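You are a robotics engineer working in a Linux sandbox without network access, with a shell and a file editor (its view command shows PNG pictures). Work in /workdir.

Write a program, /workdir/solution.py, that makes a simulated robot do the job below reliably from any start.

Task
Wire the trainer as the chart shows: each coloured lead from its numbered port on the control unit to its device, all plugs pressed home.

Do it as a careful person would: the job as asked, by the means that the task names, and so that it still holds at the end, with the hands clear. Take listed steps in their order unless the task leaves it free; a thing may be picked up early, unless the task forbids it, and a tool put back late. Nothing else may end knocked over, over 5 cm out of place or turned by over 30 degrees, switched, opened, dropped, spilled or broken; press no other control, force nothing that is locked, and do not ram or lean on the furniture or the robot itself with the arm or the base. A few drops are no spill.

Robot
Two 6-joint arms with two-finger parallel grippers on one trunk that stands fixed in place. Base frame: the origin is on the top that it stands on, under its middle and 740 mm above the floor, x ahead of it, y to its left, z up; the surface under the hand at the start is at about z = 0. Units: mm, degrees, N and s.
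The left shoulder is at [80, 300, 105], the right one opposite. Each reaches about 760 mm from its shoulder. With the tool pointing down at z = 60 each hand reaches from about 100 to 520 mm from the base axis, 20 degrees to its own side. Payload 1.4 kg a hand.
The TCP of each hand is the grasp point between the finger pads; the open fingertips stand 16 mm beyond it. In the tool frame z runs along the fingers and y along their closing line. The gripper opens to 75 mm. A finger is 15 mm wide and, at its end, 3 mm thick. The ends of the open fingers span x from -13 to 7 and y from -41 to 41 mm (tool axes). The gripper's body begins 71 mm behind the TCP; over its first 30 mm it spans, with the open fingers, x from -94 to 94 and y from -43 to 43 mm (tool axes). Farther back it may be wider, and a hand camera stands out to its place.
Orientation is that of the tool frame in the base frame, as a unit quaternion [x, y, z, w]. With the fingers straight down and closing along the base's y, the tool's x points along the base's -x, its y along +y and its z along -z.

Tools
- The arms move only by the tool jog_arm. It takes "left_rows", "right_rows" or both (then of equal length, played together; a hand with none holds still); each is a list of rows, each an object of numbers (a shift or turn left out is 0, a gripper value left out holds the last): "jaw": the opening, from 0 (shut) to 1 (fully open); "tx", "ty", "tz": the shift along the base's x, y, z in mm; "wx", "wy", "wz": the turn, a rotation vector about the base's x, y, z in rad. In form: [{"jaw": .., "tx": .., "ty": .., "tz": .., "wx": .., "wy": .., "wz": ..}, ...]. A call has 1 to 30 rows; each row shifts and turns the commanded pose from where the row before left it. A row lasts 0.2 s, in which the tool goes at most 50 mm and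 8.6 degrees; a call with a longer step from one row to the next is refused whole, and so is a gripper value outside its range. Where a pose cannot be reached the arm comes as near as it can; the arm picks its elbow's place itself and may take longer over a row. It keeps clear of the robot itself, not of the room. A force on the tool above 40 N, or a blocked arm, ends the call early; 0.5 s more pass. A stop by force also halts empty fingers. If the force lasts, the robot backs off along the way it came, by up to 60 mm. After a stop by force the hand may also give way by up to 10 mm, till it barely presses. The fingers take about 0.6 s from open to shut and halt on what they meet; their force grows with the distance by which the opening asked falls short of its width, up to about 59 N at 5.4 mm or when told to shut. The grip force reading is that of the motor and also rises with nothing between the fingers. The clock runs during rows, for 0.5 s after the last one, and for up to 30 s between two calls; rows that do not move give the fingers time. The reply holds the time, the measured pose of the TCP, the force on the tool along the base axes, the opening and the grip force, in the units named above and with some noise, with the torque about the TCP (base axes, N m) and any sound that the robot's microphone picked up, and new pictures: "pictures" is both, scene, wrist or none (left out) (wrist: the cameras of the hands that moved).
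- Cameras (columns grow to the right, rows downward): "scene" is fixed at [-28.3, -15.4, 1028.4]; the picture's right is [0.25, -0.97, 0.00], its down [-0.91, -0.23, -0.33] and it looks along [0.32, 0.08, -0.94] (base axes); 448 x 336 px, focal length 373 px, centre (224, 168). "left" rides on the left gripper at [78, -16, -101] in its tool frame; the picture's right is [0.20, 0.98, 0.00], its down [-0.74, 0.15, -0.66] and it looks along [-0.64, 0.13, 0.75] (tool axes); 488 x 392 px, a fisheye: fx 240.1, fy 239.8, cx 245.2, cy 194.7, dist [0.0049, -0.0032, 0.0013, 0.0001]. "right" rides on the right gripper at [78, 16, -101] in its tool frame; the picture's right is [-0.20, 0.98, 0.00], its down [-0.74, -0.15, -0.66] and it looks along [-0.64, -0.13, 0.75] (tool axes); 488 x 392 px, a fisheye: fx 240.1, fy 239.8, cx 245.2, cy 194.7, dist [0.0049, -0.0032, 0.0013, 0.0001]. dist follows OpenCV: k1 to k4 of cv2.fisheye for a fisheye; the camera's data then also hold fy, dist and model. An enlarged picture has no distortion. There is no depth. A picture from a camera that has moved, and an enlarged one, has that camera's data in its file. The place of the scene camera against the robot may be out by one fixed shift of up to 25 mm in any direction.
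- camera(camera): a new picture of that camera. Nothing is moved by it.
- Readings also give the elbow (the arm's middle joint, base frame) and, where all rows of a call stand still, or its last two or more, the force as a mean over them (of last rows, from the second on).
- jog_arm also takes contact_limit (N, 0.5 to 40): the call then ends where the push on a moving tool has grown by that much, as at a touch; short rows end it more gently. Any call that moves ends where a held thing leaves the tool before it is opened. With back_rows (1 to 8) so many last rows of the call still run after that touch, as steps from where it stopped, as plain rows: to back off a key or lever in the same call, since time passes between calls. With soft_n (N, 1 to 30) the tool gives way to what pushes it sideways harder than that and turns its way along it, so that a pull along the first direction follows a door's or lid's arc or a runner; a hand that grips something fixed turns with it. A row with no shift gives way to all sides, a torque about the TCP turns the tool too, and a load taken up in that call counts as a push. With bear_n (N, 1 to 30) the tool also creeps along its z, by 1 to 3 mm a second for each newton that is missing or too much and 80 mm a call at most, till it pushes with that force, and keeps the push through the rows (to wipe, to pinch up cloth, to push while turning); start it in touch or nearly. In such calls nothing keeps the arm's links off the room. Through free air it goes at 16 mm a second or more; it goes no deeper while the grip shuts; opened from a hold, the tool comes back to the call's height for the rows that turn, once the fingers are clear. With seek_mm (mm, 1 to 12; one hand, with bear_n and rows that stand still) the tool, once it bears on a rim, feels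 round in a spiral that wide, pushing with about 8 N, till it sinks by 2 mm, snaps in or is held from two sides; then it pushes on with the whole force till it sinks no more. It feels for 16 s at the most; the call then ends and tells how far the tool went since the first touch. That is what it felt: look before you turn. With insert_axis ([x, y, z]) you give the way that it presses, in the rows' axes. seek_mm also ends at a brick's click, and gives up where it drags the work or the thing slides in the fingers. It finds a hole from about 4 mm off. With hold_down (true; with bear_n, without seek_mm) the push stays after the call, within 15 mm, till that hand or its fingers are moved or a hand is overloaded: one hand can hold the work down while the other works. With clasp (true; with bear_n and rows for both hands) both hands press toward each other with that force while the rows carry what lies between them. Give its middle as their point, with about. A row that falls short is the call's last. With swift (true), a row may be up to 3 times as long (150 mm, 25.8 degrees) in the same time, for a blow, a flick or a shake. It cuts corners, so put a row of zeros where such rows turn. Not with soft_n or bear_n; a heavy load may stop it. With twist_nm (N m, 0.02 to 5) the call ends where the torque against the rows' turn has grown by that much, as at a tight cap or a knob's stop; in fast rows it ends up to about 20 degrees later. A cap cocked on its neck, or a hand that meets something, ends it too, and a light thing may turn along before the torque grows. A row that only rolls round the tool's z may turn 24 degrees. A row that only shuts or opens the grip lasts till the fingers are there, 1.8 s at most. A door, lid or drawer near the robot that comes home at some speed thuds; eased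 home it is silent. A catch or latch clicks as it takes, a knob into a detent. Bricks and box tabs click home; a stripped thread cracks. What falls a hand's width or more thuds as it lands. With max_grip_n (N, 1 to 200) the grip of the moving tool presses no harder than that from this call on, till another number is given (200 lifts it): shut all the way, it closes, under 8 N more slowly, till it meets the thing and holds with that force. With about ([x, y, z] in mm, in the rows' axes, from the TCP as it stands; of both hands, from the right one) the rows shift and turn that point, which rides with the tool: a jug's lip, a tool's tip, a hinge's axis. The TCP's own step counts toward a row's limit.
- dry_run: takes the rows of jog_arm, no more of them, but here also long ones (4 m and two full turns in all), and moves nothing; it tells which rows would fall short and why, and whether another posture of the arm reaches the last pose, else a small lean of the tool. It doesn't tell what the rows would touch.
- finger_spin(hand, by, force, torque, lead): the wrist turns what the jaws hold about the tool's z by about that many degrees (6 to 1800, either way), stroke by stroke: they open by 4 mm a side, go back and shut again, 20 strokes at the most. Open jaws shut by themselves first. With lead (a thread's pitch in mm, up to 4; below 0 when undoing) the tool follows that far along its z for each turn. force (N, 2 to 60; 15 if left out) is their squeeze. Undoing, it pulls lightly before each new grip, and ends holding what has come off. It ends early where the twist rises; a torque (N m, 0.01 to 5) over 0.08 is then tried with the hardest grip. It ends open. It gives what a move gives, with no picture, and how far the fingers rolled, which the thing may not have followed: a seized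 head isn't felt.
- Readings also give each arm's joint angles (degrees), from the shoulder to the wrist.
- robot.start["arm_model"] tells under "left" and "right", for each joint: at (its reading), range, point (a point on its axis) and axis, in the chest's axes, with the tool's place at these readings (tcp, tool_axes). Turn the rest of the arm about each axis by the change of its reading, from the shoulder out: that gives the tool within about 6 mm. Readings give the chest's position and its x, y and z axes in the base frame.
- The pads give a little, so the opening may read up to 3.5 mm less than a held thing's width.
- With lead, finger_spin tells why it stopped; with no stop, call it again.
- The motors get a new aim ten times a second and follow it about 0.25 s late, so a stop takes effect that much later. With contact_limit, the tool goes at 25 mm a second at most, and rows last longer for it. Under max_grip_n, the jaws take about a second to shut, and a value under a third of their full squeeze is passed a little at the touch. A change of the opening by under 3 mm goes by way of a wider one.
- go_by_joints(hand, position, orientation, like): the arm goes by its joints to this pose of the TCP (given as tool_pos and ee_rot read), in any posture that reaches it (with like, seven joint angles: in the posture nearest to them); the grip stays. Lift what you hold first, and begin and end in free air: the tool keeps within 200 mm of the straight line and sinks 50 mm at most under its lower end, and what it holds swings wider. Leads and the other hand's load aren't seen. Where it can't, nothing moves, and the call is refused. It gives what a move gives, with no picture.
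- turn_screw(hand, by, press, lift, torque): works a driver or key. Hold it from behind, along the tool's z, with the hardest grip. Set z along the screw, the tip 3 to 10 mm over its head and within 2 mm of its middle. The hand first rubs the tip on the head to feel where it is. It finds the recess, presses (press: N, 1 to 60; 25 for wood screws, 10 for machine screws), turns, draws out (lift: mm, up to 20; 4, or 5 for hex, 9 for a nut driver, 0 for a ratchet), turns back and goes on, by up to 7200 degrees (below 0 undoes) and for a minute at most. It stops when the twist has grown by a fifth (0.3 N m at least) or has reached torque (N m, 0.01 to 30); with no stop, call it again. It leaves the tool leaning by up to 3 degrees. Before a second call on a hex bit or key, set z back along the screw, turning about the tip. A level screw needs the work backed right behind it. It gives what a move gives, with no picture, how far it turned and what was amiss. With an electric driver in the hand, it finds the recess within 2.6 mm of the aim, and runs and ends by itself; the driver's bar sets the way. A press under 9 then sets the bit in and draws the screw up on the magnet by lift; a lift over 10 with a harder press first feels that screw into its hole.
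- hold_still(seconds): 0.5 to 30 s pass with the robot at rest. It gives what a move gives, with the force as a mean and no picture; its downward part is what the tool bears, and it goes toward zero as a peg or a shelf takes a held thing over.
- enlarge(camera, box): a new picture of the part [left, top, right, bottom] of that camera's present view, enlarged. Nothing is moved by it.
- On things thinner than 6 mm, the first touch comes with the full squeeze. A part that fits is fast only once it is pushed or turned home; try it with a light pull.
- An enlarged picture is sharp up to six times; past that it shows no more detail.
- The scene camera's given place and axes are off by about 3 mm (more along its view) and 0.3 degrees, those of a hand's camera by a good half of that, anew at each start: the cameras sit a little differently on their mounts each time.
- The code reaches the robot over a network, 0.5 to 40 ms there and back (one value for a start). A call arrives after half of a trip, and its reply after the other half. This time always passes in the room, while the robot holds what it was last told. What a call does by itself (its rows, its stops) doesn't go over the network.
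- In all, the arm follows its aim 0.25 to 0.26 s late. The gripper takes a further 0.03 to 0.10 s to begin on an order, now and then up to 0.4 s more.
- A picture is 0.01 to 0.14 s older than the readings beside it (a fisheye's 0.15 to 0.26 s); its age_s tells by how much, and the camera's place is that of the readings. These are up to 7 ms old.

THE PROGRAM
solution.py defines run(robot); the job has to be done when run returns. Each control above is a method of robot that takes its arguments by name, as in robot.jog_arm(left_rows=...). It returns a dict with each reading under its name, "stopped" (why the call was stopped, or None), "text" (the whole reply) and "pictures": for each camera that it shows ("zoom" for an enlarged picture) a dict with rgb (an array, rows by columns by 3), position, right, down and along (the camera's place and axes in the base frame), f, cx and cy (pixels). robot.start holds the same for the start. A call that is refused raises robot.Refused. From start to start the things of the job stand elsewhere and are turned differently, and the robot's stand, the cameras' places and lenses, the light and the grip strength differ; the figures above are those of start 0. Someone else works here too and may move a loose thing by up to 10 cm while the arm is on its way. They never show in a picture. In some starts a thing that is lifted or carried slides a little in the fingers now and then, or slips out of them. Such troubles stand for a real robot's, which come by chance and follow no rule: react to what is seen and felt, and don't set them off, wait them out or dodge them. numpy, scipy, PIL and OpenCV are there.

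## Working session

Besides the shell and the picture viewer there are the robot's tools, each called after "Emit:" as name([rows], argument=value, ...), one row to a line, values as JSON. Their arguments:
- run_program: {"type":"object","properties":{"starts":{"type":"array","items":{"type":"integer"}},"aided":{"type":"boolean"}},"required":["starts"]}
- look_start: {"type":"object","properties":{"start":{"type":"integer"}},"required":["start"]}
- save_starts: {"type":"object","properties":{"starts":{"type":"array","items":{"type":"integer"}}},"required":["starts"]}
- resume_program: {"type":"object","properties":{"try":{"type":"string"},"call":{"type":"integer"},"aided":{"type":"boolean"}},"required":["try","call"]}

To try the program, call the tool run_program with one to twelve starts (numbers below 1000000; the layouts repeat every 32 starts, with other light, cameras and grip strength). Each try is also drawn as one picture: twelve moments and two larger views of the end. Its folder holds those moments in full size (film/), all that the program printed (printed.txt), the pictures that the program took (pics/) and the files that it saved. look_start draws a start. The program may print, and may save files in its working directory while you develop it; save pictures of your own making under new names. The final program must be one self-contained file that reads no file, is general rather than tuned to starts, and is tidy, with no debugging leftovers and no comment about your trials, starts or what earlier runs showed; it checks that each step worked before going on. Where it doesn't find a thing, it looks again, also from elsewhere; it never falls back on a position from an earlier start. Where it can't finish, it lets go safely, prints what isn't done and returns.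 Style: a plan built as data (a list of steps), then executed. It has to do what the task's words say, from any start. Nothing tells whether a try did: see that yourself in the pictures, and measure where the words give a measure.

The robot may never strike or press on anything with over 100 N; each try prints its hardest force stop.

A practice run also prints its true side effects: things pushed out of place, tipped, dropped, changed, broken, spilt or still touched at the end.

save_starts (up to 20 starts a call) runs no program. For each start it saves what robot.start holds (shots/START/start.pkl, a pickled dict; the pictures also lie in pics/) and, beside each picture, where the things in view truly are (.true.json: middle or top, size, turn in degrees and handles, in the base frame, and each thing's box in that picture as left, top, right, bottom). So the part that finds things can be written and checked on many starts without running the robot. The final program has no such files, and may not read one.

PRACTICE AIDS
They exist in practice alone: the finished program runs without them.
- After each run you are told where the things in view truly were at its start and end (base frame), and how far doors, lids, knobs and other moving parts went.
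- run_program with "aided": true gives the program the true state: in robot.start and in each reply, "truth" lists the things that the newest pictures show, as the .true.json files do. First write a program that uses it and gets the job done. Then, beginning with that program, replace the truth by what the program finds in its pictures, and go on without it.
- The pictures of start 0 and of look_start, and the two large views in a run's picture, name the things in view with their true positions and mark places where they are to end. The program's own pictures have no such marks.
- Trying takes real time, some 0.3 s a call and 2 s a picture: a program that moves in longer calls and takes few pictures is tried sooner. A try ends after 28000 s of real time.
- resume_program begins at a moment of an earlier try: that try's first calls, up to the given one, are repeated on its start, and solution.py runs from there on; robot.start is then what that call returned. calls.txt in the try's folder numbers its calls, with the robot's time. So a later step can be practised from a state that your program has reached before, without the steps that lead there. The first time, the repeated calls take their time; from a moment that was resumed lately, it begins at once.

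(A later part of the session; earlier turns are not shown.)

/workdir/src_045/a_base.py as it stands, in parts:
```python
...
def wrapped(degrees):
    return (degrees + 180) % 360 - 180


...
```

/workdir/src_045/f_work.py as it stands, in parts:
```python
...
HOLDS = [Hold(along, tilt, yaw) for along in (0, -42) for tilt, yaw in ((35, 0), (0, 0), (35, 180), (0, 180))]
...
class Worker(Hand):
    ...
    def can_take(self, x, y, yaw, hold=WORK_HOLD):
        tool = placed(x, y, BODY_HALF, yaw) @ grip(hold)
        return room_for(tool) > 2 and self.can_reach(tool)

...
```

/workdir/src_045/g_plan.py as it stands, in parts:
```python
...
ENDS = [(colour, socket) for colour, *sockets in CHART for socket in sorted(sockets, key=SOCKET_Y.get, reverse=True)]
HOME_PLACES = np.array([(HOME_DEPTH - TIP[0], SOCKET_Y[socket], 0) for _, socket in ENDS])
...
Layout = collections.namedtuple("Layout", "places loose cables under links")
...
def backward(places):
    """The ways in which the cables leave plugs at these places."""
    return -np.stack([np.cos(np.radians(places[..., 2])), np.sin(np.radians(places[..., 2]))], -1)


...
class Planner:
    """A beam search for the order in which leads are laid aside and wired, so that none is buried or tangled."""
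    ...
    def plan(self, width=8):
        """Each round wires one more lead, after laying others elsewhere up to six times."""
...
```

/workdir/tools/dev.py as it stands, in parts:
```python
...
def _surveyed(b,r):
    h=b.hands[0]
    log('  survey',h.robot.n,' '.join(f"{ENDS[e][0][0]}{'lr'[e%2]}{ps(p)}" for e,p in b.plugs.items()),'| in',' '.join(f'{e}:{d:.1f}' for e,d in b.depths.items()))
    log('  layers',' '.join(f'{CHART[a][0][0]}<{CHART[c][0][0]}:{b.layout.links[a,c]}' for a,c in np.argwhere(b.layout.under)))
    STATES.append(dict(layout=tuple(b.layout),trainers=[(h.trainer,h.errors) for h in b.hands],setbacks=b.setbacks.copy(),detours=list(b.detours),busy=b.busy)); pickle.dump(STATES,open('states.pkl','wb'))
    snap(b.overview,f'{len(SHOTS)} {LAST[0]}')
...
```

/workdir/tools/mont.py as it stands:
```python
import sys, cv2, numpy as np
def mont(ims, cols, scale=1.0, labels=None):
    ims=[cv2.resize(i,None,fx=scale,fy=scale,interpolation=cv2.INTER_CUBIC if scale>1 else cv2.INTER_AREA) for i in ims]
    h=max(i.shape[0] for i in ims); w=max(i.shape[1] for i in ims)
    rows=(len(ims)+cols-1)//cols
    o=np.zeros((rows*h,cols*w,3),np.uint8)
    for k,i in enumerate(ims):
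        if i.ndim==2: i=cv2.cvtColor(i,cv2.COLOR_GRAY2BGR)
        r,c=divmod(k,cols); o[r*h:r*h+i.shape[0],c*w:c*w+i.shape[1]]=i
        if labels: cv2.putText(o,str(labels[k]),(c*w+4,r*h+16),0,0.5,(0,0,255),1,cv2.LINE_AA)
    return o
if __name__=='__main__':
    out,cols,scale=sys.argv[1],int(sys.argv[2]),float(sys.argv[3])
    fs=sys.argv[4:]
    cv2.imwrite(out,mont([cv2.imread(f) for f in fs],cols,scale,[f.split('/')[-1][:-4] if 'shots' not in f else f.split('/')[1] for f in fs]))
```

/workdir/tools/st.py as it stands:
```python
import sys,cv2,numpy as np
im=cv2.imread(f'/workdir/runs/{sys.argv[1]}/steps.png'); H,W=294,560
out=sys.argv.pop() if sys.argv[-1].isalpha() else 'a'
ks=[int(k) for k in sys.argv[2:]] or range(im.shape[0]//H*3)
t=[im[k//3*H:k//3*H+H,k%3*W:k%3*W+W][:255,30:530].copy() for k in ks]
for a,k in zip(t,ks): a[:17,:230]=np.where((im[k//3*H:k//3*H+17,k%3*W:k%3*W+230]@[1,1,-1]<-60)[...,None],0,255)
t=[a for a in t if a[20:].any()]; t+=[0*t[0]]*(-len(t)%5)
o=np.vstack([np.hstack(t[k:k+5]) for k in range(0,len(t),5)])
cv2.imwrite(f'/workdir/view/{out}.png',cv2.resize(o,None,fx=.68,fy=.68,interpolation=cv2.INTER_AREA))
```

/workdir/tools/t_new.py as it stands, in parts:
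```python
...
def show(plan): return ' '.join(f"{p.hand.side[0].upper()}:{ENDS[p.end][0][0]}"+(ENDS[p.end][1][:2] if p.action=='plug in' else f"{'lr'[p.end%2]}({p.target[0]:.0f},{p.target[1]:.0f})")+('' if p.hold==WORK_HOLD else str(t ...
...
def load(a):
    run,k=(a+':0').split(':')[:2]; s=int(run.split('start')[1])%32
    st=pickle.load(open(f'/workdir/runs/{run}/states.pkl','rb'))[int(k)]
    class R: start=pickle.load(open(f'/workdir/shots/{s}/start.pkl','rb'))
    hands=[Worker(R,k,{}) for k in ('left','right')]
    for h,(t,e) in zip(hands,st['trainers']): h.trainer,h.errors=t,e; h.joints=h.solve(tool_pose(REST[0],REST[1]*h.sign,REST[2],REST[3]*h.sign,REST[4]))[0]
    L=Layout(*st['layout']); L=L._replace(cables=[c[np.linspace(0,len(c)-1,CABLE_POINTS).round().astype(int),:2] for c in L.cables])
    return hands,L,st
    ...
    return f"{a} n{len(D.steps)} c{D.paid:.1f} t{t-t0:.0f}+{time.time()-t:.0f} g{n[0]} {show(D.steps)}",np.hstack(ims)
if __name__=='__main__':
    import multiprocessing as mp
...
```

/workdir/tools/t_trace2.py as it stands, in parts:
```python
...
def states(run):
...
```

View /workdir/view/b.png

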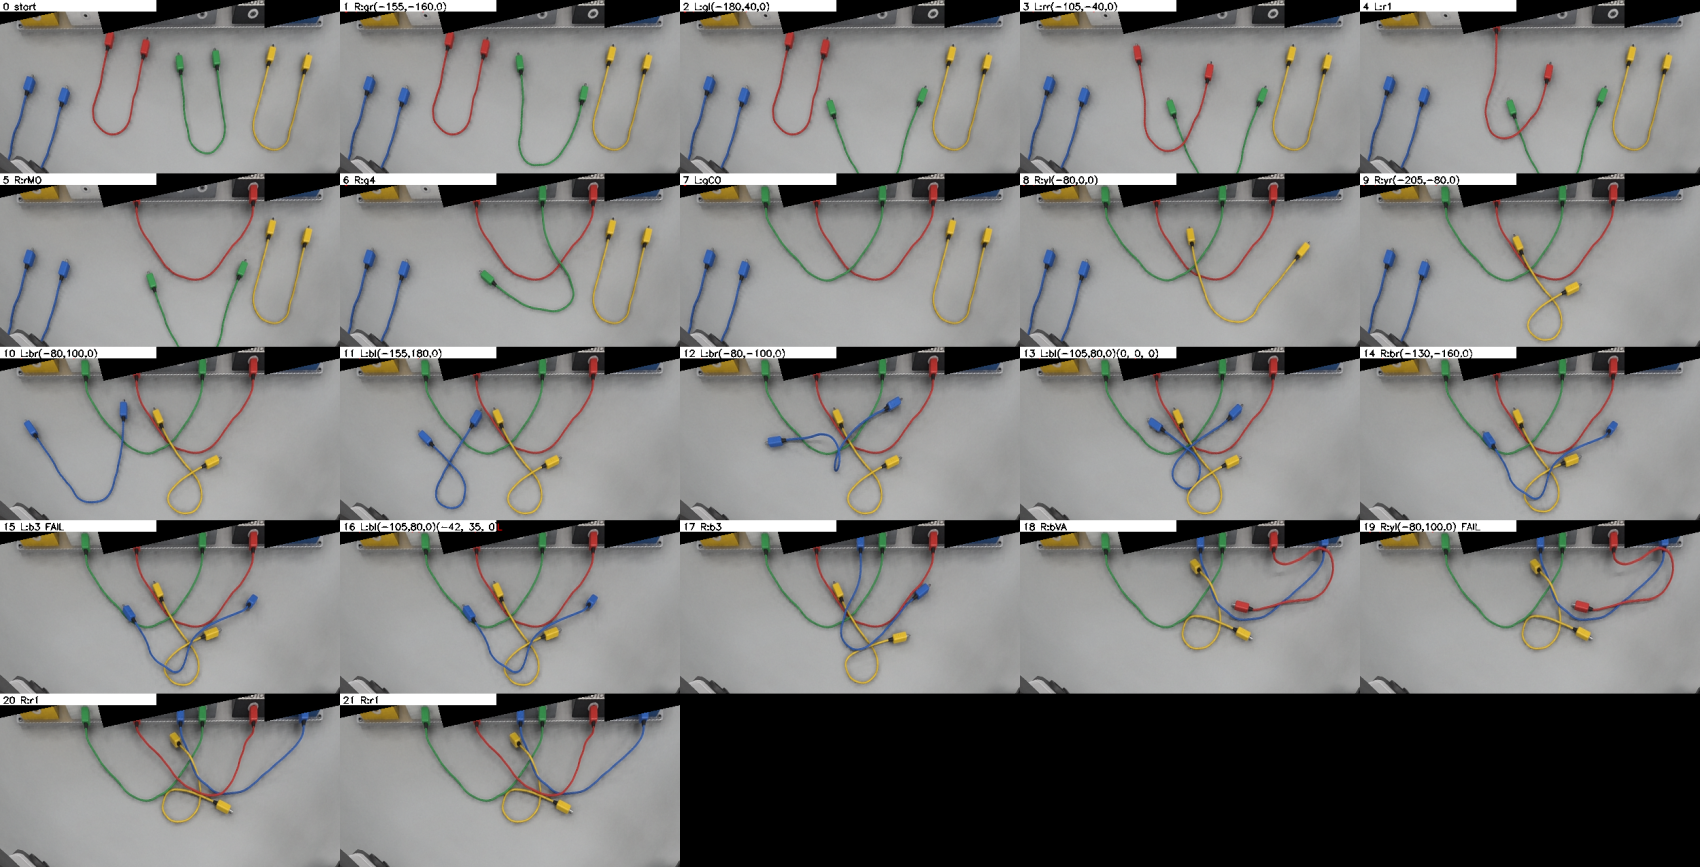

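View /workdir/view/a.png

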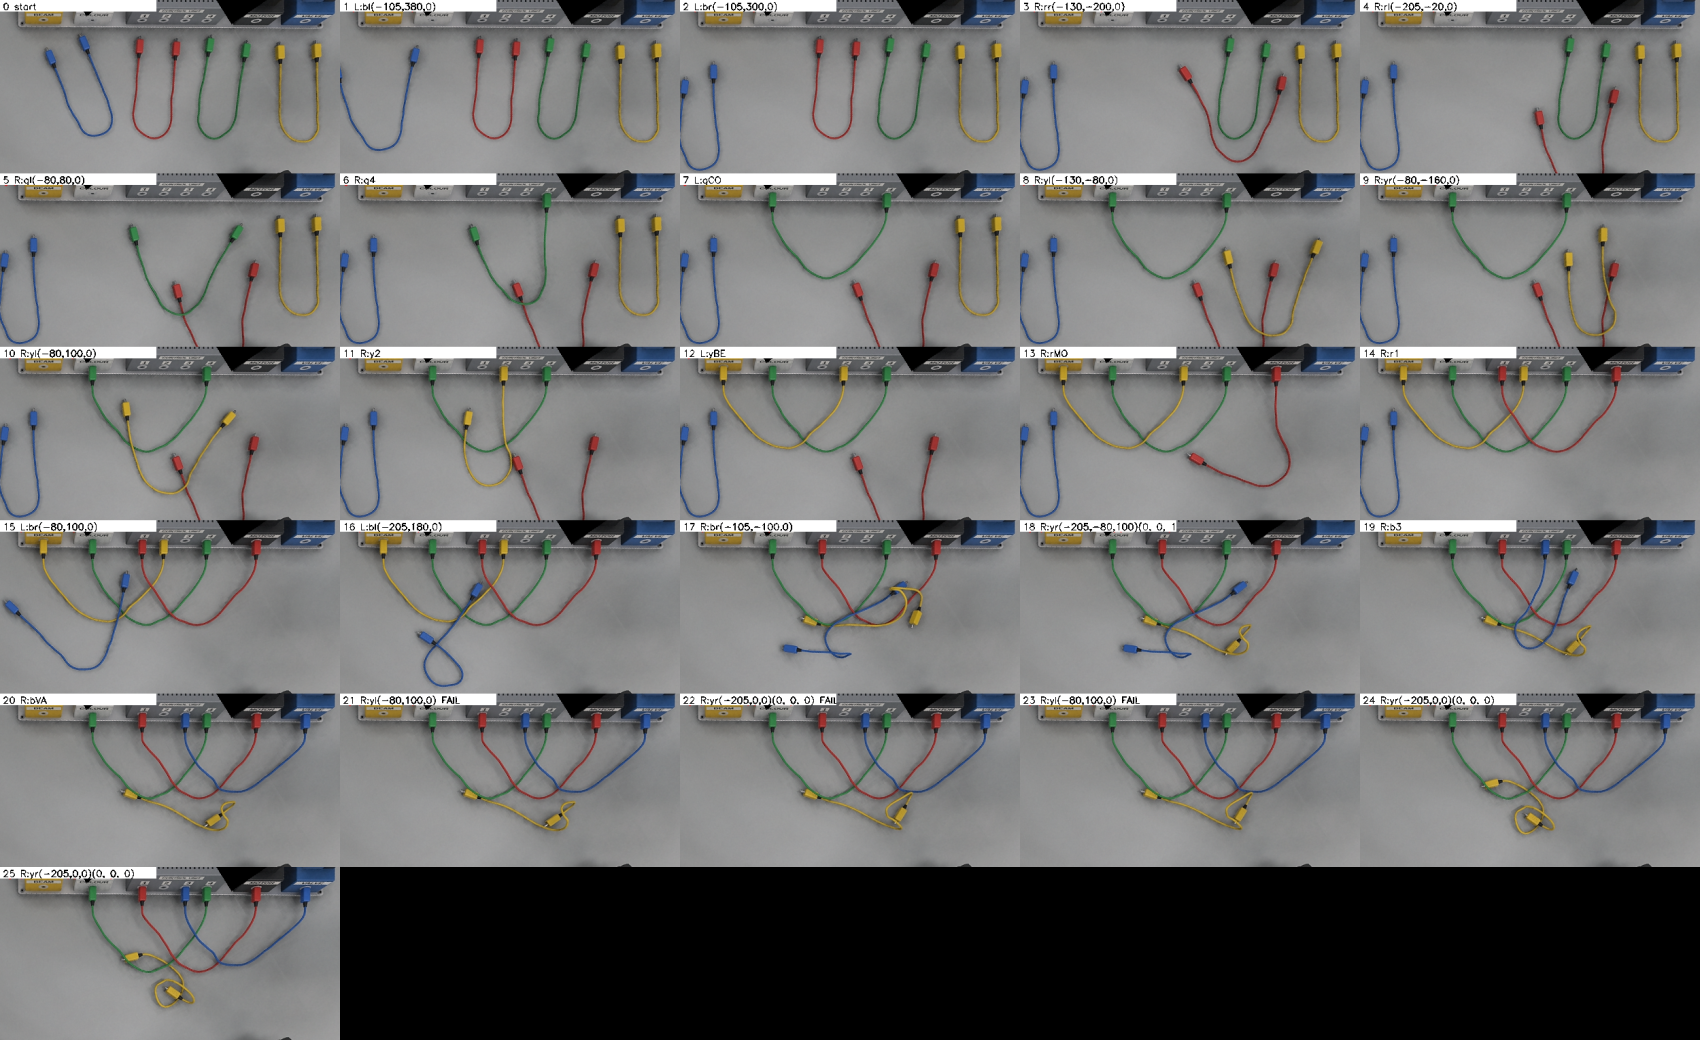

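```bash
cd /workdir; cat tools/pm.py; sed -n '/^STEP 17 /,/^STEP 18 /p' runs/045_start72/log.txt | head -n 8 | cut -c1-200; sed -n '/^STEP 18 /,/^STEP 19 /p' runs/045_start67/log.txt | head -n 8| cut -c1-200; cat tools/ld.py
```

```text
import sys,glob,cv2
from mont import mont
run,cols,scale=sys.argv[1],int(sys.argv[2]),float(sys.argv[3])
fs=[]
for n in sys.argv[4:]:
    r,n=n.split(':') if ':' in n else (run,n)
    fs+=[sorted(glob.glob(f'/workdir/runs/{r}/pics/*.png'),key=lambda f:int(f.split('/')[-1].split('_')[0]))[int(n)+2]]
cv2.imwrite('/workdir/view/a.png',mont([cv2.imread(f) for f in fs],cols,scale,[f.split('/')[-1][:-4] for f in fs]))
STEP 17 R:br(-105,-100,0) call 844 pic 444 t 891 real 1514
    out 850 r blue (-98.7,74.1,7.2|-31) -> (-99.1,74.6,7.7|-30) 0.97
    BESIDE 850
    grasp 850 pic 448 (-110.2,81.1,21.4|150)
    jaws 855 0 14.0 (-111.7,79.8,22.8|150)
    held 860 tip [-97.6  70.2  39.1] ypr [-30.8  -0.4   0.4] in hand [-4.   0.1 21.2] -0.6 sh 0.39 w 13.7 F105/0.63
    863 ['heard: pop, pop']
    jaws 872 28.0 27.7 (-120.4,-104.1,23.5|-180)
STEP 18 R:bVA call 850 pic 466 t 894 real 1539
    out 856 r blue (-100.0,-156.1,5.7|-51) -> (-101.0,-157.5,7.7|-51) 0.80
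    BESIDE 856
    grasp 856 pic 470 (-109.1,-147.4,21.4|129)
    jaws 860 0 13.8 (-107.1,-147.6,23.8|127)
    held 865 tip [ -96.7 -158.9   38. ] ypr [-52.9  -0.1   0.5] in hand [ 0.   0.1 19.7] -0.3 sh 0.19 w 13.8 F64/0.83
    868 ['heard: pop']
    held 874 tip [ -29.7 -281.2   28. ] ypr [-0.7  1.8  0.3] in hand [ 0.4  0.  19.1] -0.3 sh 0.76 w 13.8 F69/0.79
import sys,pickle,glob,json,time
sys.path.insert(0,'/workdir/tools')
from core import *
from mont import mont
np.set_printoptions(precision=2,suppress=True,linewidth=200)
DEG=np.array([1,1,1,57.3,57.3,57.3])
def pic(d):
    p=Picture.__new__(Picture); p.__dict__.update(d); return p
def bgr(p): return np.clip(p.rgb[...,::-1],0,255).astype(np.uint8)
def flip(im): return im[::-1,::-1].copy()
```

```bash
cd /workdir/tools; python3 pm.py 045_start72 4 0.75 445 448 449 450 045_start67:467 045_start67:470 045_start67:471 045_start67:472; cat > t_curl.py <<'E'
from ld import *
import re
rows=[]
for f in sorted(glob.glob('/workdir/runs/0*/states.pkl')):
    run=f.split('/')[-2]
    if run[:3]<(sys.argv[1] if sys.argv[1:] else '039'): continue
    S=[Layout(*s['layout']) for s in pickle.load(open(f,'rb'))]
    txt=open(f.replace('states.pkl','log.txt')).read()
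    for blk in re.split(r'^(?=STEP )',txt,flags=re.M)[1:]:
        m=re.match(r'STEP (\d+) ([LR]):(\w)(\w+)(?:\((-?\d+),(-?\d+),(-?\d+)\))?(\S*)',blk)
        k=int(m[1]); 
        if k>=len(S) or 'TROUBLE' in blk or '!' in m[8]: continue
        lead='rybg'.index(m[3]); lay=m[5] is not None
        end=2*lead+('lr'.index(m[4]) if lay else [s[:2] for _,s in ENDS[2*lead:2*lead+2]].index(m[4]))
        A,B=S[k-1],S[k]
        def curled(L):
            c=L.cables[lead][:,:2]; d=np.diff(np.vstack([c[0]-10*backward(L.places[2*lead]),c,c[-1]-10*backward(L.places[2*lead+1])]),axis=0)
            return round(wrapped(np.diff(np.degrees(np.arctan2(d[:,1],d[:,0])))).sum())
        tgt=np.array([float(m[5]),float(m[6]),float(m[7])]) if lay else HOME_PLACES[end]
        rows.append(dict(run=run,k=k,end=end,lay=lay,hold=m[8],src=A.places[end],tgt=tgt,mate=A.places[end^1],mloose=A.loose[end^1],after=B.places[end],mate2=B.places[end^1],t0=curled(A),t1=curled(B),cable0=A.cables[lead],cable1=B.cables[lead],cov=A.under[lead].any(),pop='pop' in blk,beside='BESIDE' in blk))
pickle.dump(rows,open('steps.pkl','wb'))
if __name__=='__main__':
    np.set_printoptions(precision=0)
    ok=lambda t:40<t<330
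    R=[r for r in rows if ok(r['t0'])]
    print(len(rows),len(R),'lay',sum(r['lay'] for r in R),'beside',sum(r['beside'] for r in rows),'pop',[(r['run'],r['k'],r['beside']) for r in rows if r['pop']])
    print(np.histogram([r['t1'] for r in R],np.arange(-400,700,100)))
    for r in R:
        if not ok(r['t1']): print(r['run'][:3]+'/'+r['run'][9:],r['k'],'lr'[r['end']%2],'lay' if r['lay'] else 'in',r['hold'],r['src'],'->',r['tgt'][:2],'mate',r['mate'],'L' if r['mloose'] else 'H',r['t0'],r['t1'])
E
python3 t_curl.py
```

```text
557 504 lay 314 beside 29 pop [('045_start67', 18, True), ('045_start72', 17, True)]
(array([  1,  25,   0,   0,   2, 473,   1,   0,   2,   0]), array([-400, -300, -200, -100,    0,  100,  200,  300,  400,  500,  600]))
039/30 2 l lay  [-86. -11.  -1.] -> [-230.  -40.] mate [-153. -160.  -20.] L 161 -280
039/4 1 r lay  [-104. -110.   26.] -> [-155. -220.] mate [-140.  -41.   26.] L 179 -312
041/33 4 r lay  [-68. -54. -34.] -> [-155.   80.] mate [-80. 163.  19.] L 127 -266
041/36 18 r lay  [-112. -342.  -39.] -> [-205. -180.] mate [-80. -96.   7.] L 134 -276
041/48 2 l lay  [-75. -57.  31.] -> [-105. -200.] mate [ -77. -279.  -15.] L 135 -246
041/51 12 r lay  [ -61. -295.  -21.] -> [-130. -180.] mate [-79. -99.   6.] L 153 -252
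041/55 2 r lay  [-112. -115.  -43.] -> [-155.   60.] mate [-78. 136.  14.] L 123 -259
041/55 7 l lay  [-85. 286.  17.] -> [-155.  180.] mate [-107.  100.  -12.] L 151 -257
041/59 2 r lay  [-112.    5.  -35.] -> [-155.  160.] mate [-126.  236.   12.] L 133 -249
045/37 5 l lay  [-117.  105.   32.] -> [-205.  -40.] mate [-105. -119.   -8.] L 140 -258
045/37 10 r lay  [-231. -324.  -38.] -> [ -80. -140.] mate [-270.  -53.   37.] L 105 438
045/66 16 l lay  [-118.  342.   42.] -> [-205.  180.] mate [-79. 100. -10.] L 128 -267
045/67 9 r lay  [-114. -245.  -40.] -> [-205.  -80.] mate [-81.  -4.  11.] L 130 -268
045/67 11 l lay  [-120.  304.   32.] -> [-155.  180.] mate [-82. 101.  -2.] L 145 -256
045/70 2 r lay  [-127.  -80.  -55.] -> [-155.  100.] mate [-78. 178.  13.] L 112 -258
045/71 4 l lay  [-80. -46.  29.] -> [-155. -180.] mate [ -76. -259.  -14.] L 138 -260
045/71 19 r lay  [-116. -346.  -41.] -> [-205. -180.] mate [ -79. -101.    7.] L 132 -262
045/72 16 l lay  [-137.  347.   47.] -> [-205.  180.] mate [-78.  98. -10.] L 123 -267
045/75 12 r lay  [ -75. -306.  -25.] -> [-155. -180.] mate [-79. -99.   3.] L 151 -260
045/75 18 l lay  [-137.  349.   45.] -> [-205.  180.] mate [-80. 101.  -5.] L 130 -263
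045/77 10 r lay  [-119. -231.  -33.] -> [-230. -100.] mate [-78. -21.  10.] L 137 -274
045/77 17 l lay  [-129.  285.   39.] -> [-205.  100.] mate [-108.   -8.  -41.] L 100 -264
045/77 24 l lay (0, [-232.  228.  101.] -> [-155.  160.] mate [-15.  23.   0.] H 79 441
045/78 12 r lay  [ -62. -285.  -20.] -> [-130. -180.] mate [ -80. -101.    3.] L 157 -251
045/79 3 l lay  [-119.  -32.   26.] -> [-180. -160.] mate [-130. -238.  -14.] L 140 -252
045/79 12 r lay  [ -70. -313.  -27.] -> [-130. -180.] mate [-81. -99.   6.] L 148 -251
045/81 15 l lay  [-98. 347.  44.] -> [-205.  180.] mate [-79.  97.  -4.] L 131 -264
045/81 17 l lay (0, [-279.  143.   43.] -> [-205.  100.] mate [-203. -106.  -28.] L 109 -291
```

View /workdir/view/a.png

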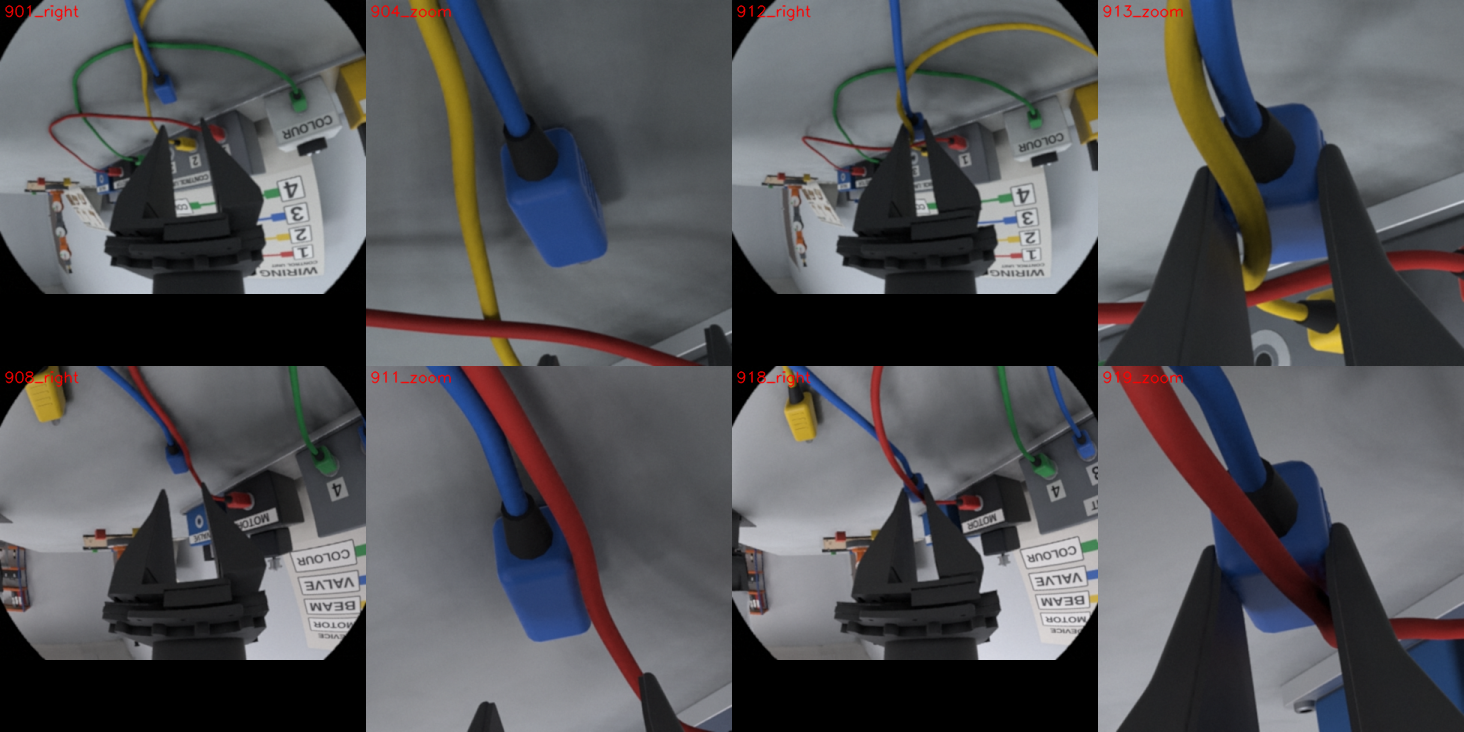

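```bash
cd /workdir/tools
cat > t_c2.py <<'E'
from ld import *
np.set_printoptions(precision=0)
rows=pickle.load(open('steps.pkl','rb')); ok=lambda t:40<t<330
R=[r for r in rows if ok(r['t0']) and r['lay'] and not r['hold']]
for r in R:
    s=1-2*(r['end']%2); r['gap']=s*(r['tgt'][1]-r['mate'][1]); r['gap0']=s*(r['src'][1]-r['mate'][1]); r['dx']=r['tgt'][0]-r['mate'][0]; r['s']=s
    r['shift']=np.linalg.norm((r['mate2']-r['mate'])[:2])
G=[60,90,110,130,170,210,250,320]; D=[-200,-90,-40,-10,20,60,200]
for name,sel in (('narrowing',lambda r:r['gap']<r['gap0']),('widening',lambda r:r['gap']>=r['gap0'])):
  print(name,'rows dx',D,'cols gap',G,'curl/n(mean mate shift)')
  for d0,d1 in zip(D,D[1:]):
    s=''
    for g0,g1 in zip(G,G[1:]):
        c=[r for r in R if sel(r) and g0<=r['gap']<g1 and d0<=r['dx']<d1]
        s+=f"{sum(not ok(r['t1']) for r in c):3d}/{len(c):<2d}({np.mean([r['shift'] for r in c]):2.0f})" if c else ' '*10
    print(f'{d0:5d}',s)
print('errors of laid plug',np.percentile([np.linalg.norm((r['after']-r['tgt'])[:2]) for r in R],[50,80,95,99]))
C=[r for r in rows if not ok(r['t0'])]
print('from curled:',len(C),'uncurled',sum(ok(r['t1']) for r in C))
for r in C[:0]: print(r['run'],r['k'],r['t0'],r['t1'])
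print('plug-in: mate shift by distance')
for a,b in ((0,150),(150,200),(200,230),(230,260),(260,290),(290,400)):
    c=[r for r in rows if r['mloose'] and not r['hold'] and a<=np.linalg.norm((r['tgt']-r['mate'])[:2])<b]
    for lay in (True,False):
        v=[np.linalg.norm((r['mate2']-r['mate'])[:2]) for r in c if r['lay']==lay]
        if v: print(a,lay,len(v),np.percentile(v,[10,50,90]),end=' ')
    print()
E
python3 t_c2.py
```

```text
narrowing rows dx [-200, -90, -40, -10, 20, 60, 200] cols gap [60, 90, 110, 130, 170, 210, 250, 320] curl/n(mean mate shift)
 -200   9/13(29)  1/1 (18)                                                  
  -90  11/22(26)  0/2 (15)  1/1 (32)            0/2 (18)  0/2 ( 6)          
  -40   2/11(22)  0/2 ( 8)                                                  
  -10   0/11(27)  0/3 ( 6)  0/2 ( 7)                                0/3 ( 0)
   20   0/4 ( 9)                                          0/1 (13)  0/1 ( 0)
   60   1/11( 5)  0/3 ( 2)            0/1 ( 1)                      0/1 ( 0)
widening rows dx [-200, -90, -40, -10, 20, 60, 200] cols gap [60, 90, 110, 130, 170, 210, 250, 320] curl/n(mean mate shift)
 -200   0/1 ( 5)            0/1 ( 3)  0/3 (21)  0/2 (58)  0/1 (55)  0/4 (81)
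  -90             0/1 ( 4)  0/2 ( 3)  0/8 (12)  0/13(21)  0/17(39)  0/14(67)
  -40                       0/2 ( 3)  0/3 ( 1)  1/10(19)  0/13(23)  0/9 (42)
  -10                                 0/3 ( 0)  0/10( 6)  0/7 ( 8)  0/40(17)
   20                                 0/3 ( 0)  0/3 ( 5)  0/9 ( 9)  0/15(29)
   60                                 0/2 ( 3)  0/1 ( 0)  0/4 (14)  0/8 (19)
errors of laid plug [ 2.  4. 11. 14.]
from curled: 53 uncurled 30
plug-in: mate shift by distance
0 True 86 [ 0. 15. 36.] 0 False 49 [ 0. 13. 26.] 
150 True 42 [ 0.  9. 35.] 150 False 32 [ 0.  9. 32.] 
200 True 48 [ 1. 11. 40.] 200 False 14 [ 6. 11. 24.] 
230 True 43 [ 7. 28. 62.] 230 False 3 [10. 13. 36.] 
260 True 87 [ 0. 29. 81.] 260 False 5 [ 9. 39. 53.] 
290 True 16 [16. 59. 84.] 290 False 1 [75. 75. 75.] 
```

```bash
cd /workdir/tools; cat > t_c3.py <<'E'
from ld import *
np.set_printoptions(precision=0)
rows=pickle.load(open('steps.pkl','rb')); ok=lambda t:40<t<330
R=[r for r in rows if ok(r['t0']) and not r['hold'] and r['mloose']]
for r in R:
    s=1-2*(r['end']%2); r['gap']=s*(r['tgt'][1]-r['mate'][1]); r['gap0']=s*(r['src'][1]-r['mate'][1]); r['dx']=r['tgt'][0]-r['mate'][0]; r['dx0']=r['src'][0]-r['mate'][0]
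    d=r['mate2']-r['mate']; r['v']=np.array([d[0],s*d[1],s*r['mate'][2],s*r['mate2'][2],s*r['after'][2]])
G=[60,110,170,210,250,330]; D=[-200,-90,-40,-10,20,60,300]
print('mate shift x, toward; mate yaw before, after; own yaw after')
for name,sel in (('narrow',lambda r:r['gap']<r['gap0'] and r['lay']),('widen',lambda r:r['gap']>=r['gap0'] and r['lay']),('plug',lambda r:not r['lay'])):
  for d0,d1 in zip(D,D[1:]):
    for g0,g1 in zip(G,G[1:]):
        c=[r for r in R if sel(r) and g0<=r['gap']<g1 and d0<=r['dx']<d1]
        if len(c)>3: v=np.array([r['v'] for r in c]); print(name,f'dx {d0} gap {g0} n{len(c)} gap0 {np.mean([r["gap0"] for r in c]):.0f} mx {np.mean([r["mate"][0] for r in c]):.0f}',np.median(v,0),v.std(0)[:2])
E
python3 t_c3.py; cd ..; python3 tools/st.py 045_start78 10 11 12 13 14 15 16 19 22 23 24 25 26 27 28 b; python3 tools/st.py 045_start77 9 10 11 12 13 14 15 16 17 18 19 20 21 22 23 24 25 26 27 28 a; python3 - <<'E'
import cv2,numpy as np
cv2.imwrite('/workdir/view/a.png',np.vstack([cv2.imread('/workdir/view/b.png'),cv2.imread('/workdir/view/a.png')]))
E
```

```text
mate shift x, toward; mate yaw before, after; own yaw after
narrow dx -200 gap 60 n14 gap0 216 mx -89 [-21. -23.  -8. -29.  50.] [ 6. 14.]
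narrow dx -90 gap 60 n22 gap0 195 mx -96 [-21. -11. -10. -17.  20.] [10. 16.]
narrow dx -40 gap 60 n13 gap0 200 mx -91 [-15.   1.  -9.   1.   0.] [11. 12.]
narrow dx -10 gap 60 n14 gap0 216 mx -83 [-14.  12. -12.  -4.  -0.] [17.  8.]
narrow dx 20 gap 60 n4 gap0 193 mx -143 [ -2.   1. -10.  -3.  -0.] [12.  7.]
narrow dx 60 gap 60 n14 gap0 209 mx -197 [  0.   0. -16. -20.  -7.] [6. 4.]
widen dx -200 gap 250 n4 gap0 76 mx -108 [-62.  58.   1. -25.  18.] [10. 13.]
widen dx -90 gap 110 n8 gap0 75 mx -84 [-7.  5. -5. -6. 13.] [11.  6.]
widen dx -90 gap 170 n10 gap0 75 mx -70 [-24.  18.   7. -16.  12.] [7. 6.]
widen dx -90 gap 210 n17 gap0 88 mx -85 [-29.  24.   1. -23.  13.] [16. 14.]
widen dx -90 gap 250 n14 gap0 81 mx -100 [-45.  53.   1. -31.  16.] [ 8. 16.]
widen dx -40 gap 110 n5 gap0 69 mx -104 [  0.   0. -24. -17.   5.] [2. 1.]
widen dx -40 gap 170 n10 gap0 82 mx -73 [ -8.  10.  -4. -20.  10.] [10. 18.]
widen dx -40 gap 210 n13 gap0 116 mx -86 [-16.  13.  -8. -29.  14.] [14. 17.]
widen dx -40 gap 250 n9 gap0 152 mx -158 [-20.  33. -13. -36.  17.] [11. 18.]
widen dx -10 gap 170 n10 gap0 81 mx -93 [ -2.   5.   0. -25.   8.] [3. 4.]
widen dx -10 gap 210 n7 gap0 74 mx -83 [ -6.   5.   4. -26.  17.] [4. 5.]
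widen dx -10 gap 250 n40 gap0 193 mx -148 [ -0.   0. -34. -39.   0.] [11. 17.]
widen dx 20 gap 210 n9 gap0 94 mx -141 [  1.   8.  -2. -33.   8.] [3. 3.]
widen dx 20 gap 250 n15 gap0 109 mx -147 [ -8.  26.   5. -44.  10.] [ 6. 13.]
widen dx 60 gap 210 n4 gap0 123 mx -198 [  8.   7.   2. -49.   5.] [ 5. 10.]
widen dx 60 gap 250 n8 gap0 97 mx -176 [  2.  17.  -3. -51.   6.] [6. 8.]
plug dx 60 gap 60 n56 gap0 209 mx -115 [  2.  -3. -11.  -9.   0.] [18. 11.]
plug dx 60 gap 110 n23 gap0 218 mx -144 [  5.  -0. -13. -42.   0.] [8. 9.]
plug dx 60 gap 170 n5 gap0 118 mx -119 [  7.   5.  -3. -39.   0.] [3. 1.]
```

View /workdir/view/a.png

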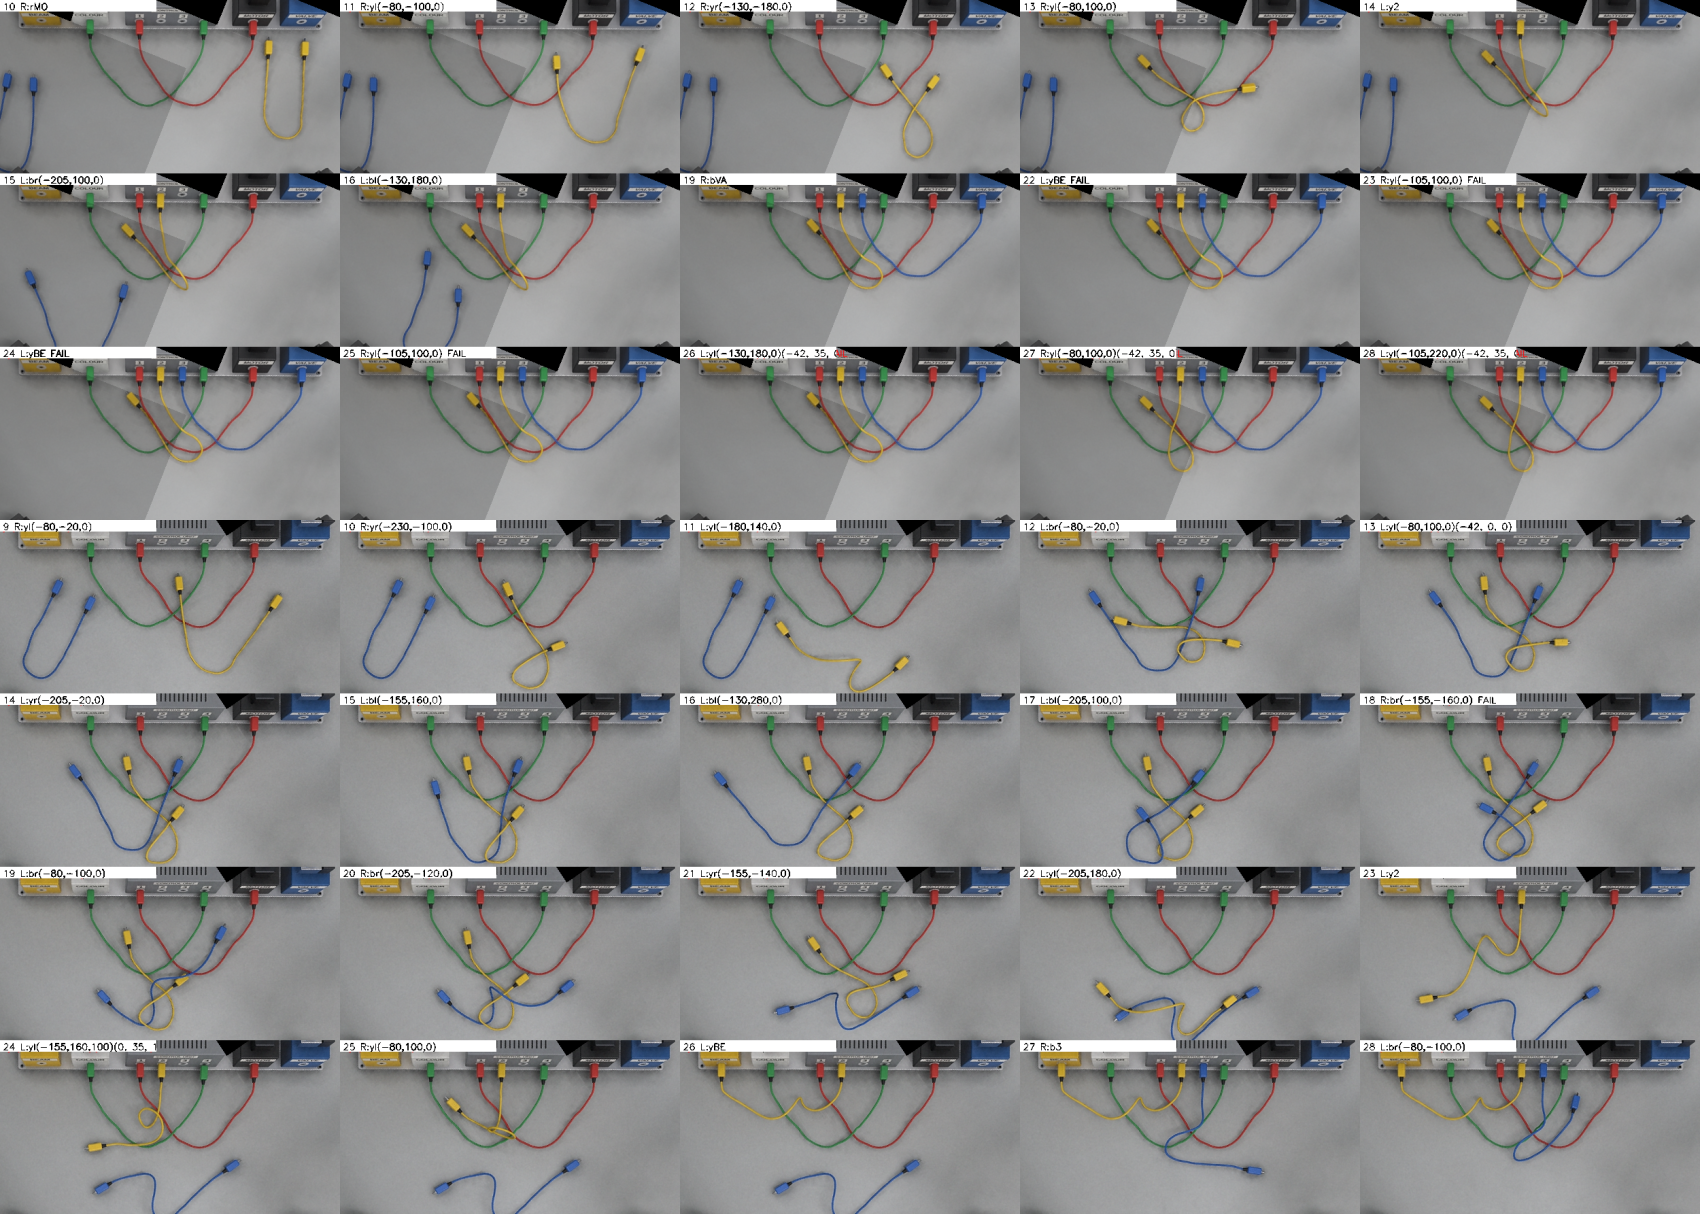

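```bash
cd /workdir/tools; cat > /tmp/why.py <<'E'
import sys; sys.path.insert(0,'.')
from t_new import *
for a in sys.argv[1:]:
    hands,L,st=load(a); print(a,L.loose.astype(int),np.argwhere(L.under).tolist(),st['setbacks'])
    for e in np.flatnonzero(L.loose):
        print(' ',e,L.places[e],[(h.side[0],tuple(hold)) for h in hands for hold in HOLDS if h.can_take(*L.places[e].round().tolist(),hold)])
E
OMP_NUM_THREADS=1 python3 /tmp/why.py 045_start67:20 045_start72:24 045_start72:18; grep survey ../runs/045_start67/log.txt | tail -n 2 | cut -c1-200;  grep survey ../runs/045_start72/log.txt | tail -n 2 | cut -c1-200; sed -n '/^STEP 19 /,/^STEP 29 /p' ../runs/045_start78/log.txt | grep -v "survey\|cost\|layers\|PLAN" | cut -c1-150 | tail -n 42
```

```text
045_start67:20 [0 0 1 1 0 0 0 0] [[1, 0], [1, 2], [3, 1]] Counter({(2, 'right', 0): 1})
  2 [-49.67 -11.83  70.05] [('r', (0, 35, 0)), ('r', (-42, 35, 0))]
  3 [-192.1  -114.99 -116.37] [('l', (0, 35, 0)), ('l', (0, 0, 0)), ('l', (-42, 35, 0)), ('l', (-42, 0, 0)), ('l', (-42, 0, 180)), ('r', (0, 35, 180)), ('r', (0, 0, 180)), ('r', (-42, 35, 180)), ('r', (-42, 0, 180))]
045_start72:24 [0 0 1 1 0 0 0 0] [[1, 3]] Counter({(2, 'right', 0): 6, (2, 'left', 0): 4})
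  2 [-141.55   88.93  105.37] [('l', (0, 35, 180)), ('l', (0, 0, 180)), ('l', (-42, 35, 180)), ('l', (-42, 0, 180)), ('r', (0, 35, 0)), ('r', (0, 0, 0)), ('r', (-42, 35, 0)), ('r', (-42, 0, 0))]
  3 [-220.09   -6.52   54.62] [('l', (0, 35, 180)), ('l', (0, 0, 180)), ('l', (-42, 35, 180)), ('l', (-42, 0, 180)), ('r', (0, 0, 0)), ('r', (-42, 0, 0))]
045_start72:18 [0 0 1 1 1 1 0 0] [[0, 2], [1, 2], [3, 2]] Counter()
  2 [-164.93   86.01   72.21] [('l', (0, 35, 180)), ('l', (0, 0, 180)), ('l', (-42, 35, 180)), ('l', (-42, 0, 180)), ('r', (0, 35, 0)), ('r', (0, 0, 0)), ('r', (-42, 35, 0)), ('r', (-42, 0, 0))]
  3 [-222.87  -92.76  136.76] [('r', (0, 0, 0)), ('r', (0, 35, 180)), ('r', (0, 0, 180)), ('r', (-42, 0, 0)), ('r', (-42, 35, 180)), ('r', (-42, 0, 180))]
  4 [-228.33  131.43   78.27] [('l', (0, 35, 180)), ('l', (0, 0, 180)), ('l', (-42, 35, 180)), ('l', (-42, 0, 180)), ('r', (0, 35, 0)), ('r', (0, 0, 0)), ('r', (-42, 35, 0)), ('r', (-42, 0, 0))]
  5 [ -91.27 -106.2   -52.64] [('r', (0, 35, 0)), ('r', (0, 0, 0)), ('r', (0, 0, 180)), ('r', (-42, 35, 0)), ('r', (-42, 0, 0)), ('r', (-42, 0, 180))]
  survey 1043 yl(-49.7,-11.8,13.3|70 p-7 r-23) yr(-192.1,-115.0,7.0|-116) | in MOTOR:9.1 4:10.4 COLOUR:10.2 3:10.3 VALVE:10.4 1:9.6
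  survey 1075 yl(-49.9,-11.8,13.4|69 p-6 r-23) yr(-192.1,-115.0,7.0|-116) | in MOTOR:9.1 4:10.4 COLOUR:10.2 3:10.3 VALVE:10.4 1:9.6
  survey 1201 yl(-141.5,88.9,3.5|105) yr(-220.1,-6.5,6.8|55) | in 4:10.4 COLOUR:10.3 MOTOR:10.3 1:10.6 3:9.6 VALVE:9.6
  survey 1233 yl(-142.7,86.4,6.3|105) yr(-219.7,-5.8,6.7|55) | in 4:10.4 COLOUR:10.3 MOTOR:10.3 1:10.6 3:9.6 VALVE:9.6
    held 934 tip [-106.   -97.8   39.1] ypr [-7.4  0.5 -0.4] in hand [-4.6  0.1 17.7] -0.2 sh 0.82 w 14.0 F163/0.85
    held 943 tip [ -29.5 -279.4   34.5] ypr [-0.3  0.1  0.5] in hand [-4.5  0.1 17.6] -0.2 sh 0.81 w 14.0 F73/0.96
    held 948 tip [  -3.9 -280.9   34.6] ypr [-0.3 -0.1  0.4] in hand [-4.4  0.  17.4] -0.2 sh 0.84 w 14.0 F58/0.92
    held 953 tip [   1.9 -279.9   34.1] ypr [ 0.2  0.1 -0.5] in hand [-4.3  0.1 17.2] -0.2 sh 0.84 w 14.0 F51/0.85
    954 ['heard: snap']
    held 957 tip [   9.1 -279.8   34.1] ypr [ 0.3 -0.6 -0.9] in hand [-4.2  0.2 17.3] 0.0 sh 0.87 w 14.0 F48/0.94
    jaws 959 28.0 27.8 (-29.3,-280.0,45.5|-179)
STEP 20 L:yBE call 975 pic 506 t 1041 real 1757
    out 981 l yellow (-58.5,82.2,6.8|42) -> (-58.5,82.2,6.8|42) 0.00
  TROUBLE 981 the yellow plug is not where it was seen
STEP 21 L:yBE call 995 pic 520 t 1060 real 1785
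    out 1000 l yellow (-58.5,82.2,6.8|42) -> (-58.5,82.2,6.8|42) 0.00
  TROUBLE 1000 the yellow plug is not where it was seen
STEP 22 L:yBE call 1014 pic 533 t 1080 real 1813
    out 1019 l yellow (-58.5,82.2,6.8|42) -> (-58.5,82.2,6.8|42) 0.00
  TROUBLE 1019 the yellow plug is not where it was seen
STEP 23 R:yl(-105,100,0) call 1033 pic 546 t 1099 real 1842
    out 1039 r yellow (-58.5,82.2,6.8|42) -> (-59.1,82.1,7.7|42) 0.75
    IN THE WAY 1039
    BESIDE 1039
  TROUBLE 1039 another lead lies in the way of the yellow plug
STEP 24 L:yBE call 1053 pic 560 t 1120 real 1869
    out 1058 l yellow (-58.5,82.2,6.8|42) -> (-58.5,82.2,6.8|42) 0.00
  TROUBLE 1058 the yellow plug is not where it was seen
STEP 25 R:yl(-105,100,0) call 1072 pic 573 t 1139 real 1892
    out 1078 r yellow (-58.5,82.2,6.8|42) -> (-58.8,82.3,7.4|42) 0.77
    IN THE WAY 1078
    BESIDE 1078
  TROUBLE 1078 another lead lies in the way of the yellow plug
STEP 26 L:yl(-130,180,0)(-42, 35, 0) call 1092 pic 587 t 1161 real 1920
    out 1097 l yellow (-58.5,82.2,6.8|42) -> (-58.6,82.7,7.4|42) 0.88
    IN THE WAY 1097
  TROUBLE 1097 another lead lies in the way of the yellow plug
STEP 27 R:yl(-80,100,0)(-42, 35, 0) call 1111 pic 600 t 1181 real 1948
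    out 1117 r yellow (-58.5,82.2,6.8|42) -> (-86.4,75.9,6.4|-130) 0.53
  TROUBLE 1117 the hand does not get over the yellow plug
    out 1126 l yellow (-67.0,97.0,7.5|50) -> (-66.6,97.4,6.8|46) 0.99
STEP 28 L:yl(-105,220,0)(-42, 35, 0) call 1132 pic 615 t 1202 real 1986
    out 1137 l yellow (-66.6,97.4,6.8|46) -> (-66.7,97.8,7.3|46) 0.96
    IN THE WAY 1137
  TROUBLE 1137 another lead lies in the way of the yellow plug
STEP 29 L:yBE call 1151 pic 628 t 1223 real 2012
```

```bash
cd /workdir/tools; cat > /tmp/why2.py <<'E'
import sys; sys.path.insert(0,'.')
from t_new import *
for a in sys.argv[1:]:
    hands,L,st=load(a); P=Planner(hands,L,st['setbacks'],st['detours'],st['busy']); print(a,L.links[1],L.links[:,1],P.haste)
    b=Planner.best_of
    def bo(d,c,greed=0.0):
        r=b(d,c,greed)
        if greed and r: print('  ',len(d),len(r),f'{r[0].score:.1f} {r[0].paid:.1f}',r[0].under[1].astype(int),show(r[0].steps))
        return r
    P.best_of=bo; print(show(P.plan().steps))
E
OMP_NUM_THREADS=1 python3 /tmp/why2.py 045_start67:20 045_start72:24
```

```text
045_start67:20 [-1  0  0  0] [0 0 0 1] 1.0
   2 2 22.1 8.9 [1 0 1 0] L:yr(-180,-180)
   6 4 30.0 16.7 [1 0 1 0] L:yr(-180,-180) R:yr(-80,-200)
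   12 4 40.6 31.4 [1 0 0 0] L:yr(-180,-180) R:yl(-80,100) L:yl(-80,-100)
   12 4 45.1 35.5 [1 0 0 0] L:yr(-180,-180) R:yl(-80,100) L:yl(-80,-100) R:yr(-155,-240)
   12 4 49.3 40.0 [1 0 0 0] L:yr(-180,-180) R:yl(-80,100) L:yl(-80,-100) R:yr(-155,-240) R:yr(-80,-200)
   12 4 54.1 44.1 [1 0 0 0] L:yr(-180,-180) R:yl(-80,100) L:yl(-80,-100) R:yr(-155,-240) R:yr(-80,-200) R:yr(-80,-320)
   12 4 57.9 48.6 [1 0 0 0] L:yr(-180,-180) R:yl(-80,100) L:yl(-80,-100) R:yr(-155,-240) R:yr(-80,-200) R:yr(-80,-320) R:yr(-80,-200)

045_start72:24 [ 0  0  0 -1] [0 0 0 0] 1.0
   3 2 12.1 4.7 [0 0 0 1] R:yl(-80,100)(-42, 35, 0)
   6 3 17.4 10.0 [0 0 0 1] R:yl(-80,100)(-42, 35, 0) R:yr(-205,0)(-42, 0, 0)
   9 4 22.0 14.3 [0 0 0 1] R:yl(-80,100)(-42, 35, 0) R:yr(-205,0)(-42, 0, 0) R:yr(-80,-120)
   11 4 27.1 19.5 [0 0 0 1] R:yl(-80,100)(-42, 35, 0) R:yr(-205,0)(-42, 0, 0) R:yr(-205,-60) R:yr(-80,-120)
   12 4 31.9 24.5 [0 0 0 1] R:yl(-80,100)(-42, 35, 0) R:yr(-205,0)(-42, 0, 0) R:yr(-205,-60) R:yl(-105,60) R:yl(-80,100)
   11 4 36.5 28.8 [0 0 0 1] R:yl(-80,100)(-42, 35, 0) R:yr(-205,0)(-42, 0, 0) R:yr(-205,-60) R:yl(-105,60) R:yl(-80,100) R:yr(-80,-120)
   12 4 41.2 33.8 [0 0 0 1] R:yl(-80,100)(-42, 35, 0) R:yr(-205,0)(-42, 0, 0) R:yr(-205,-60) R:yl(-105,60) R:yl(-80,100) R:yl(-105,60) R:yl(-80,100)
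```

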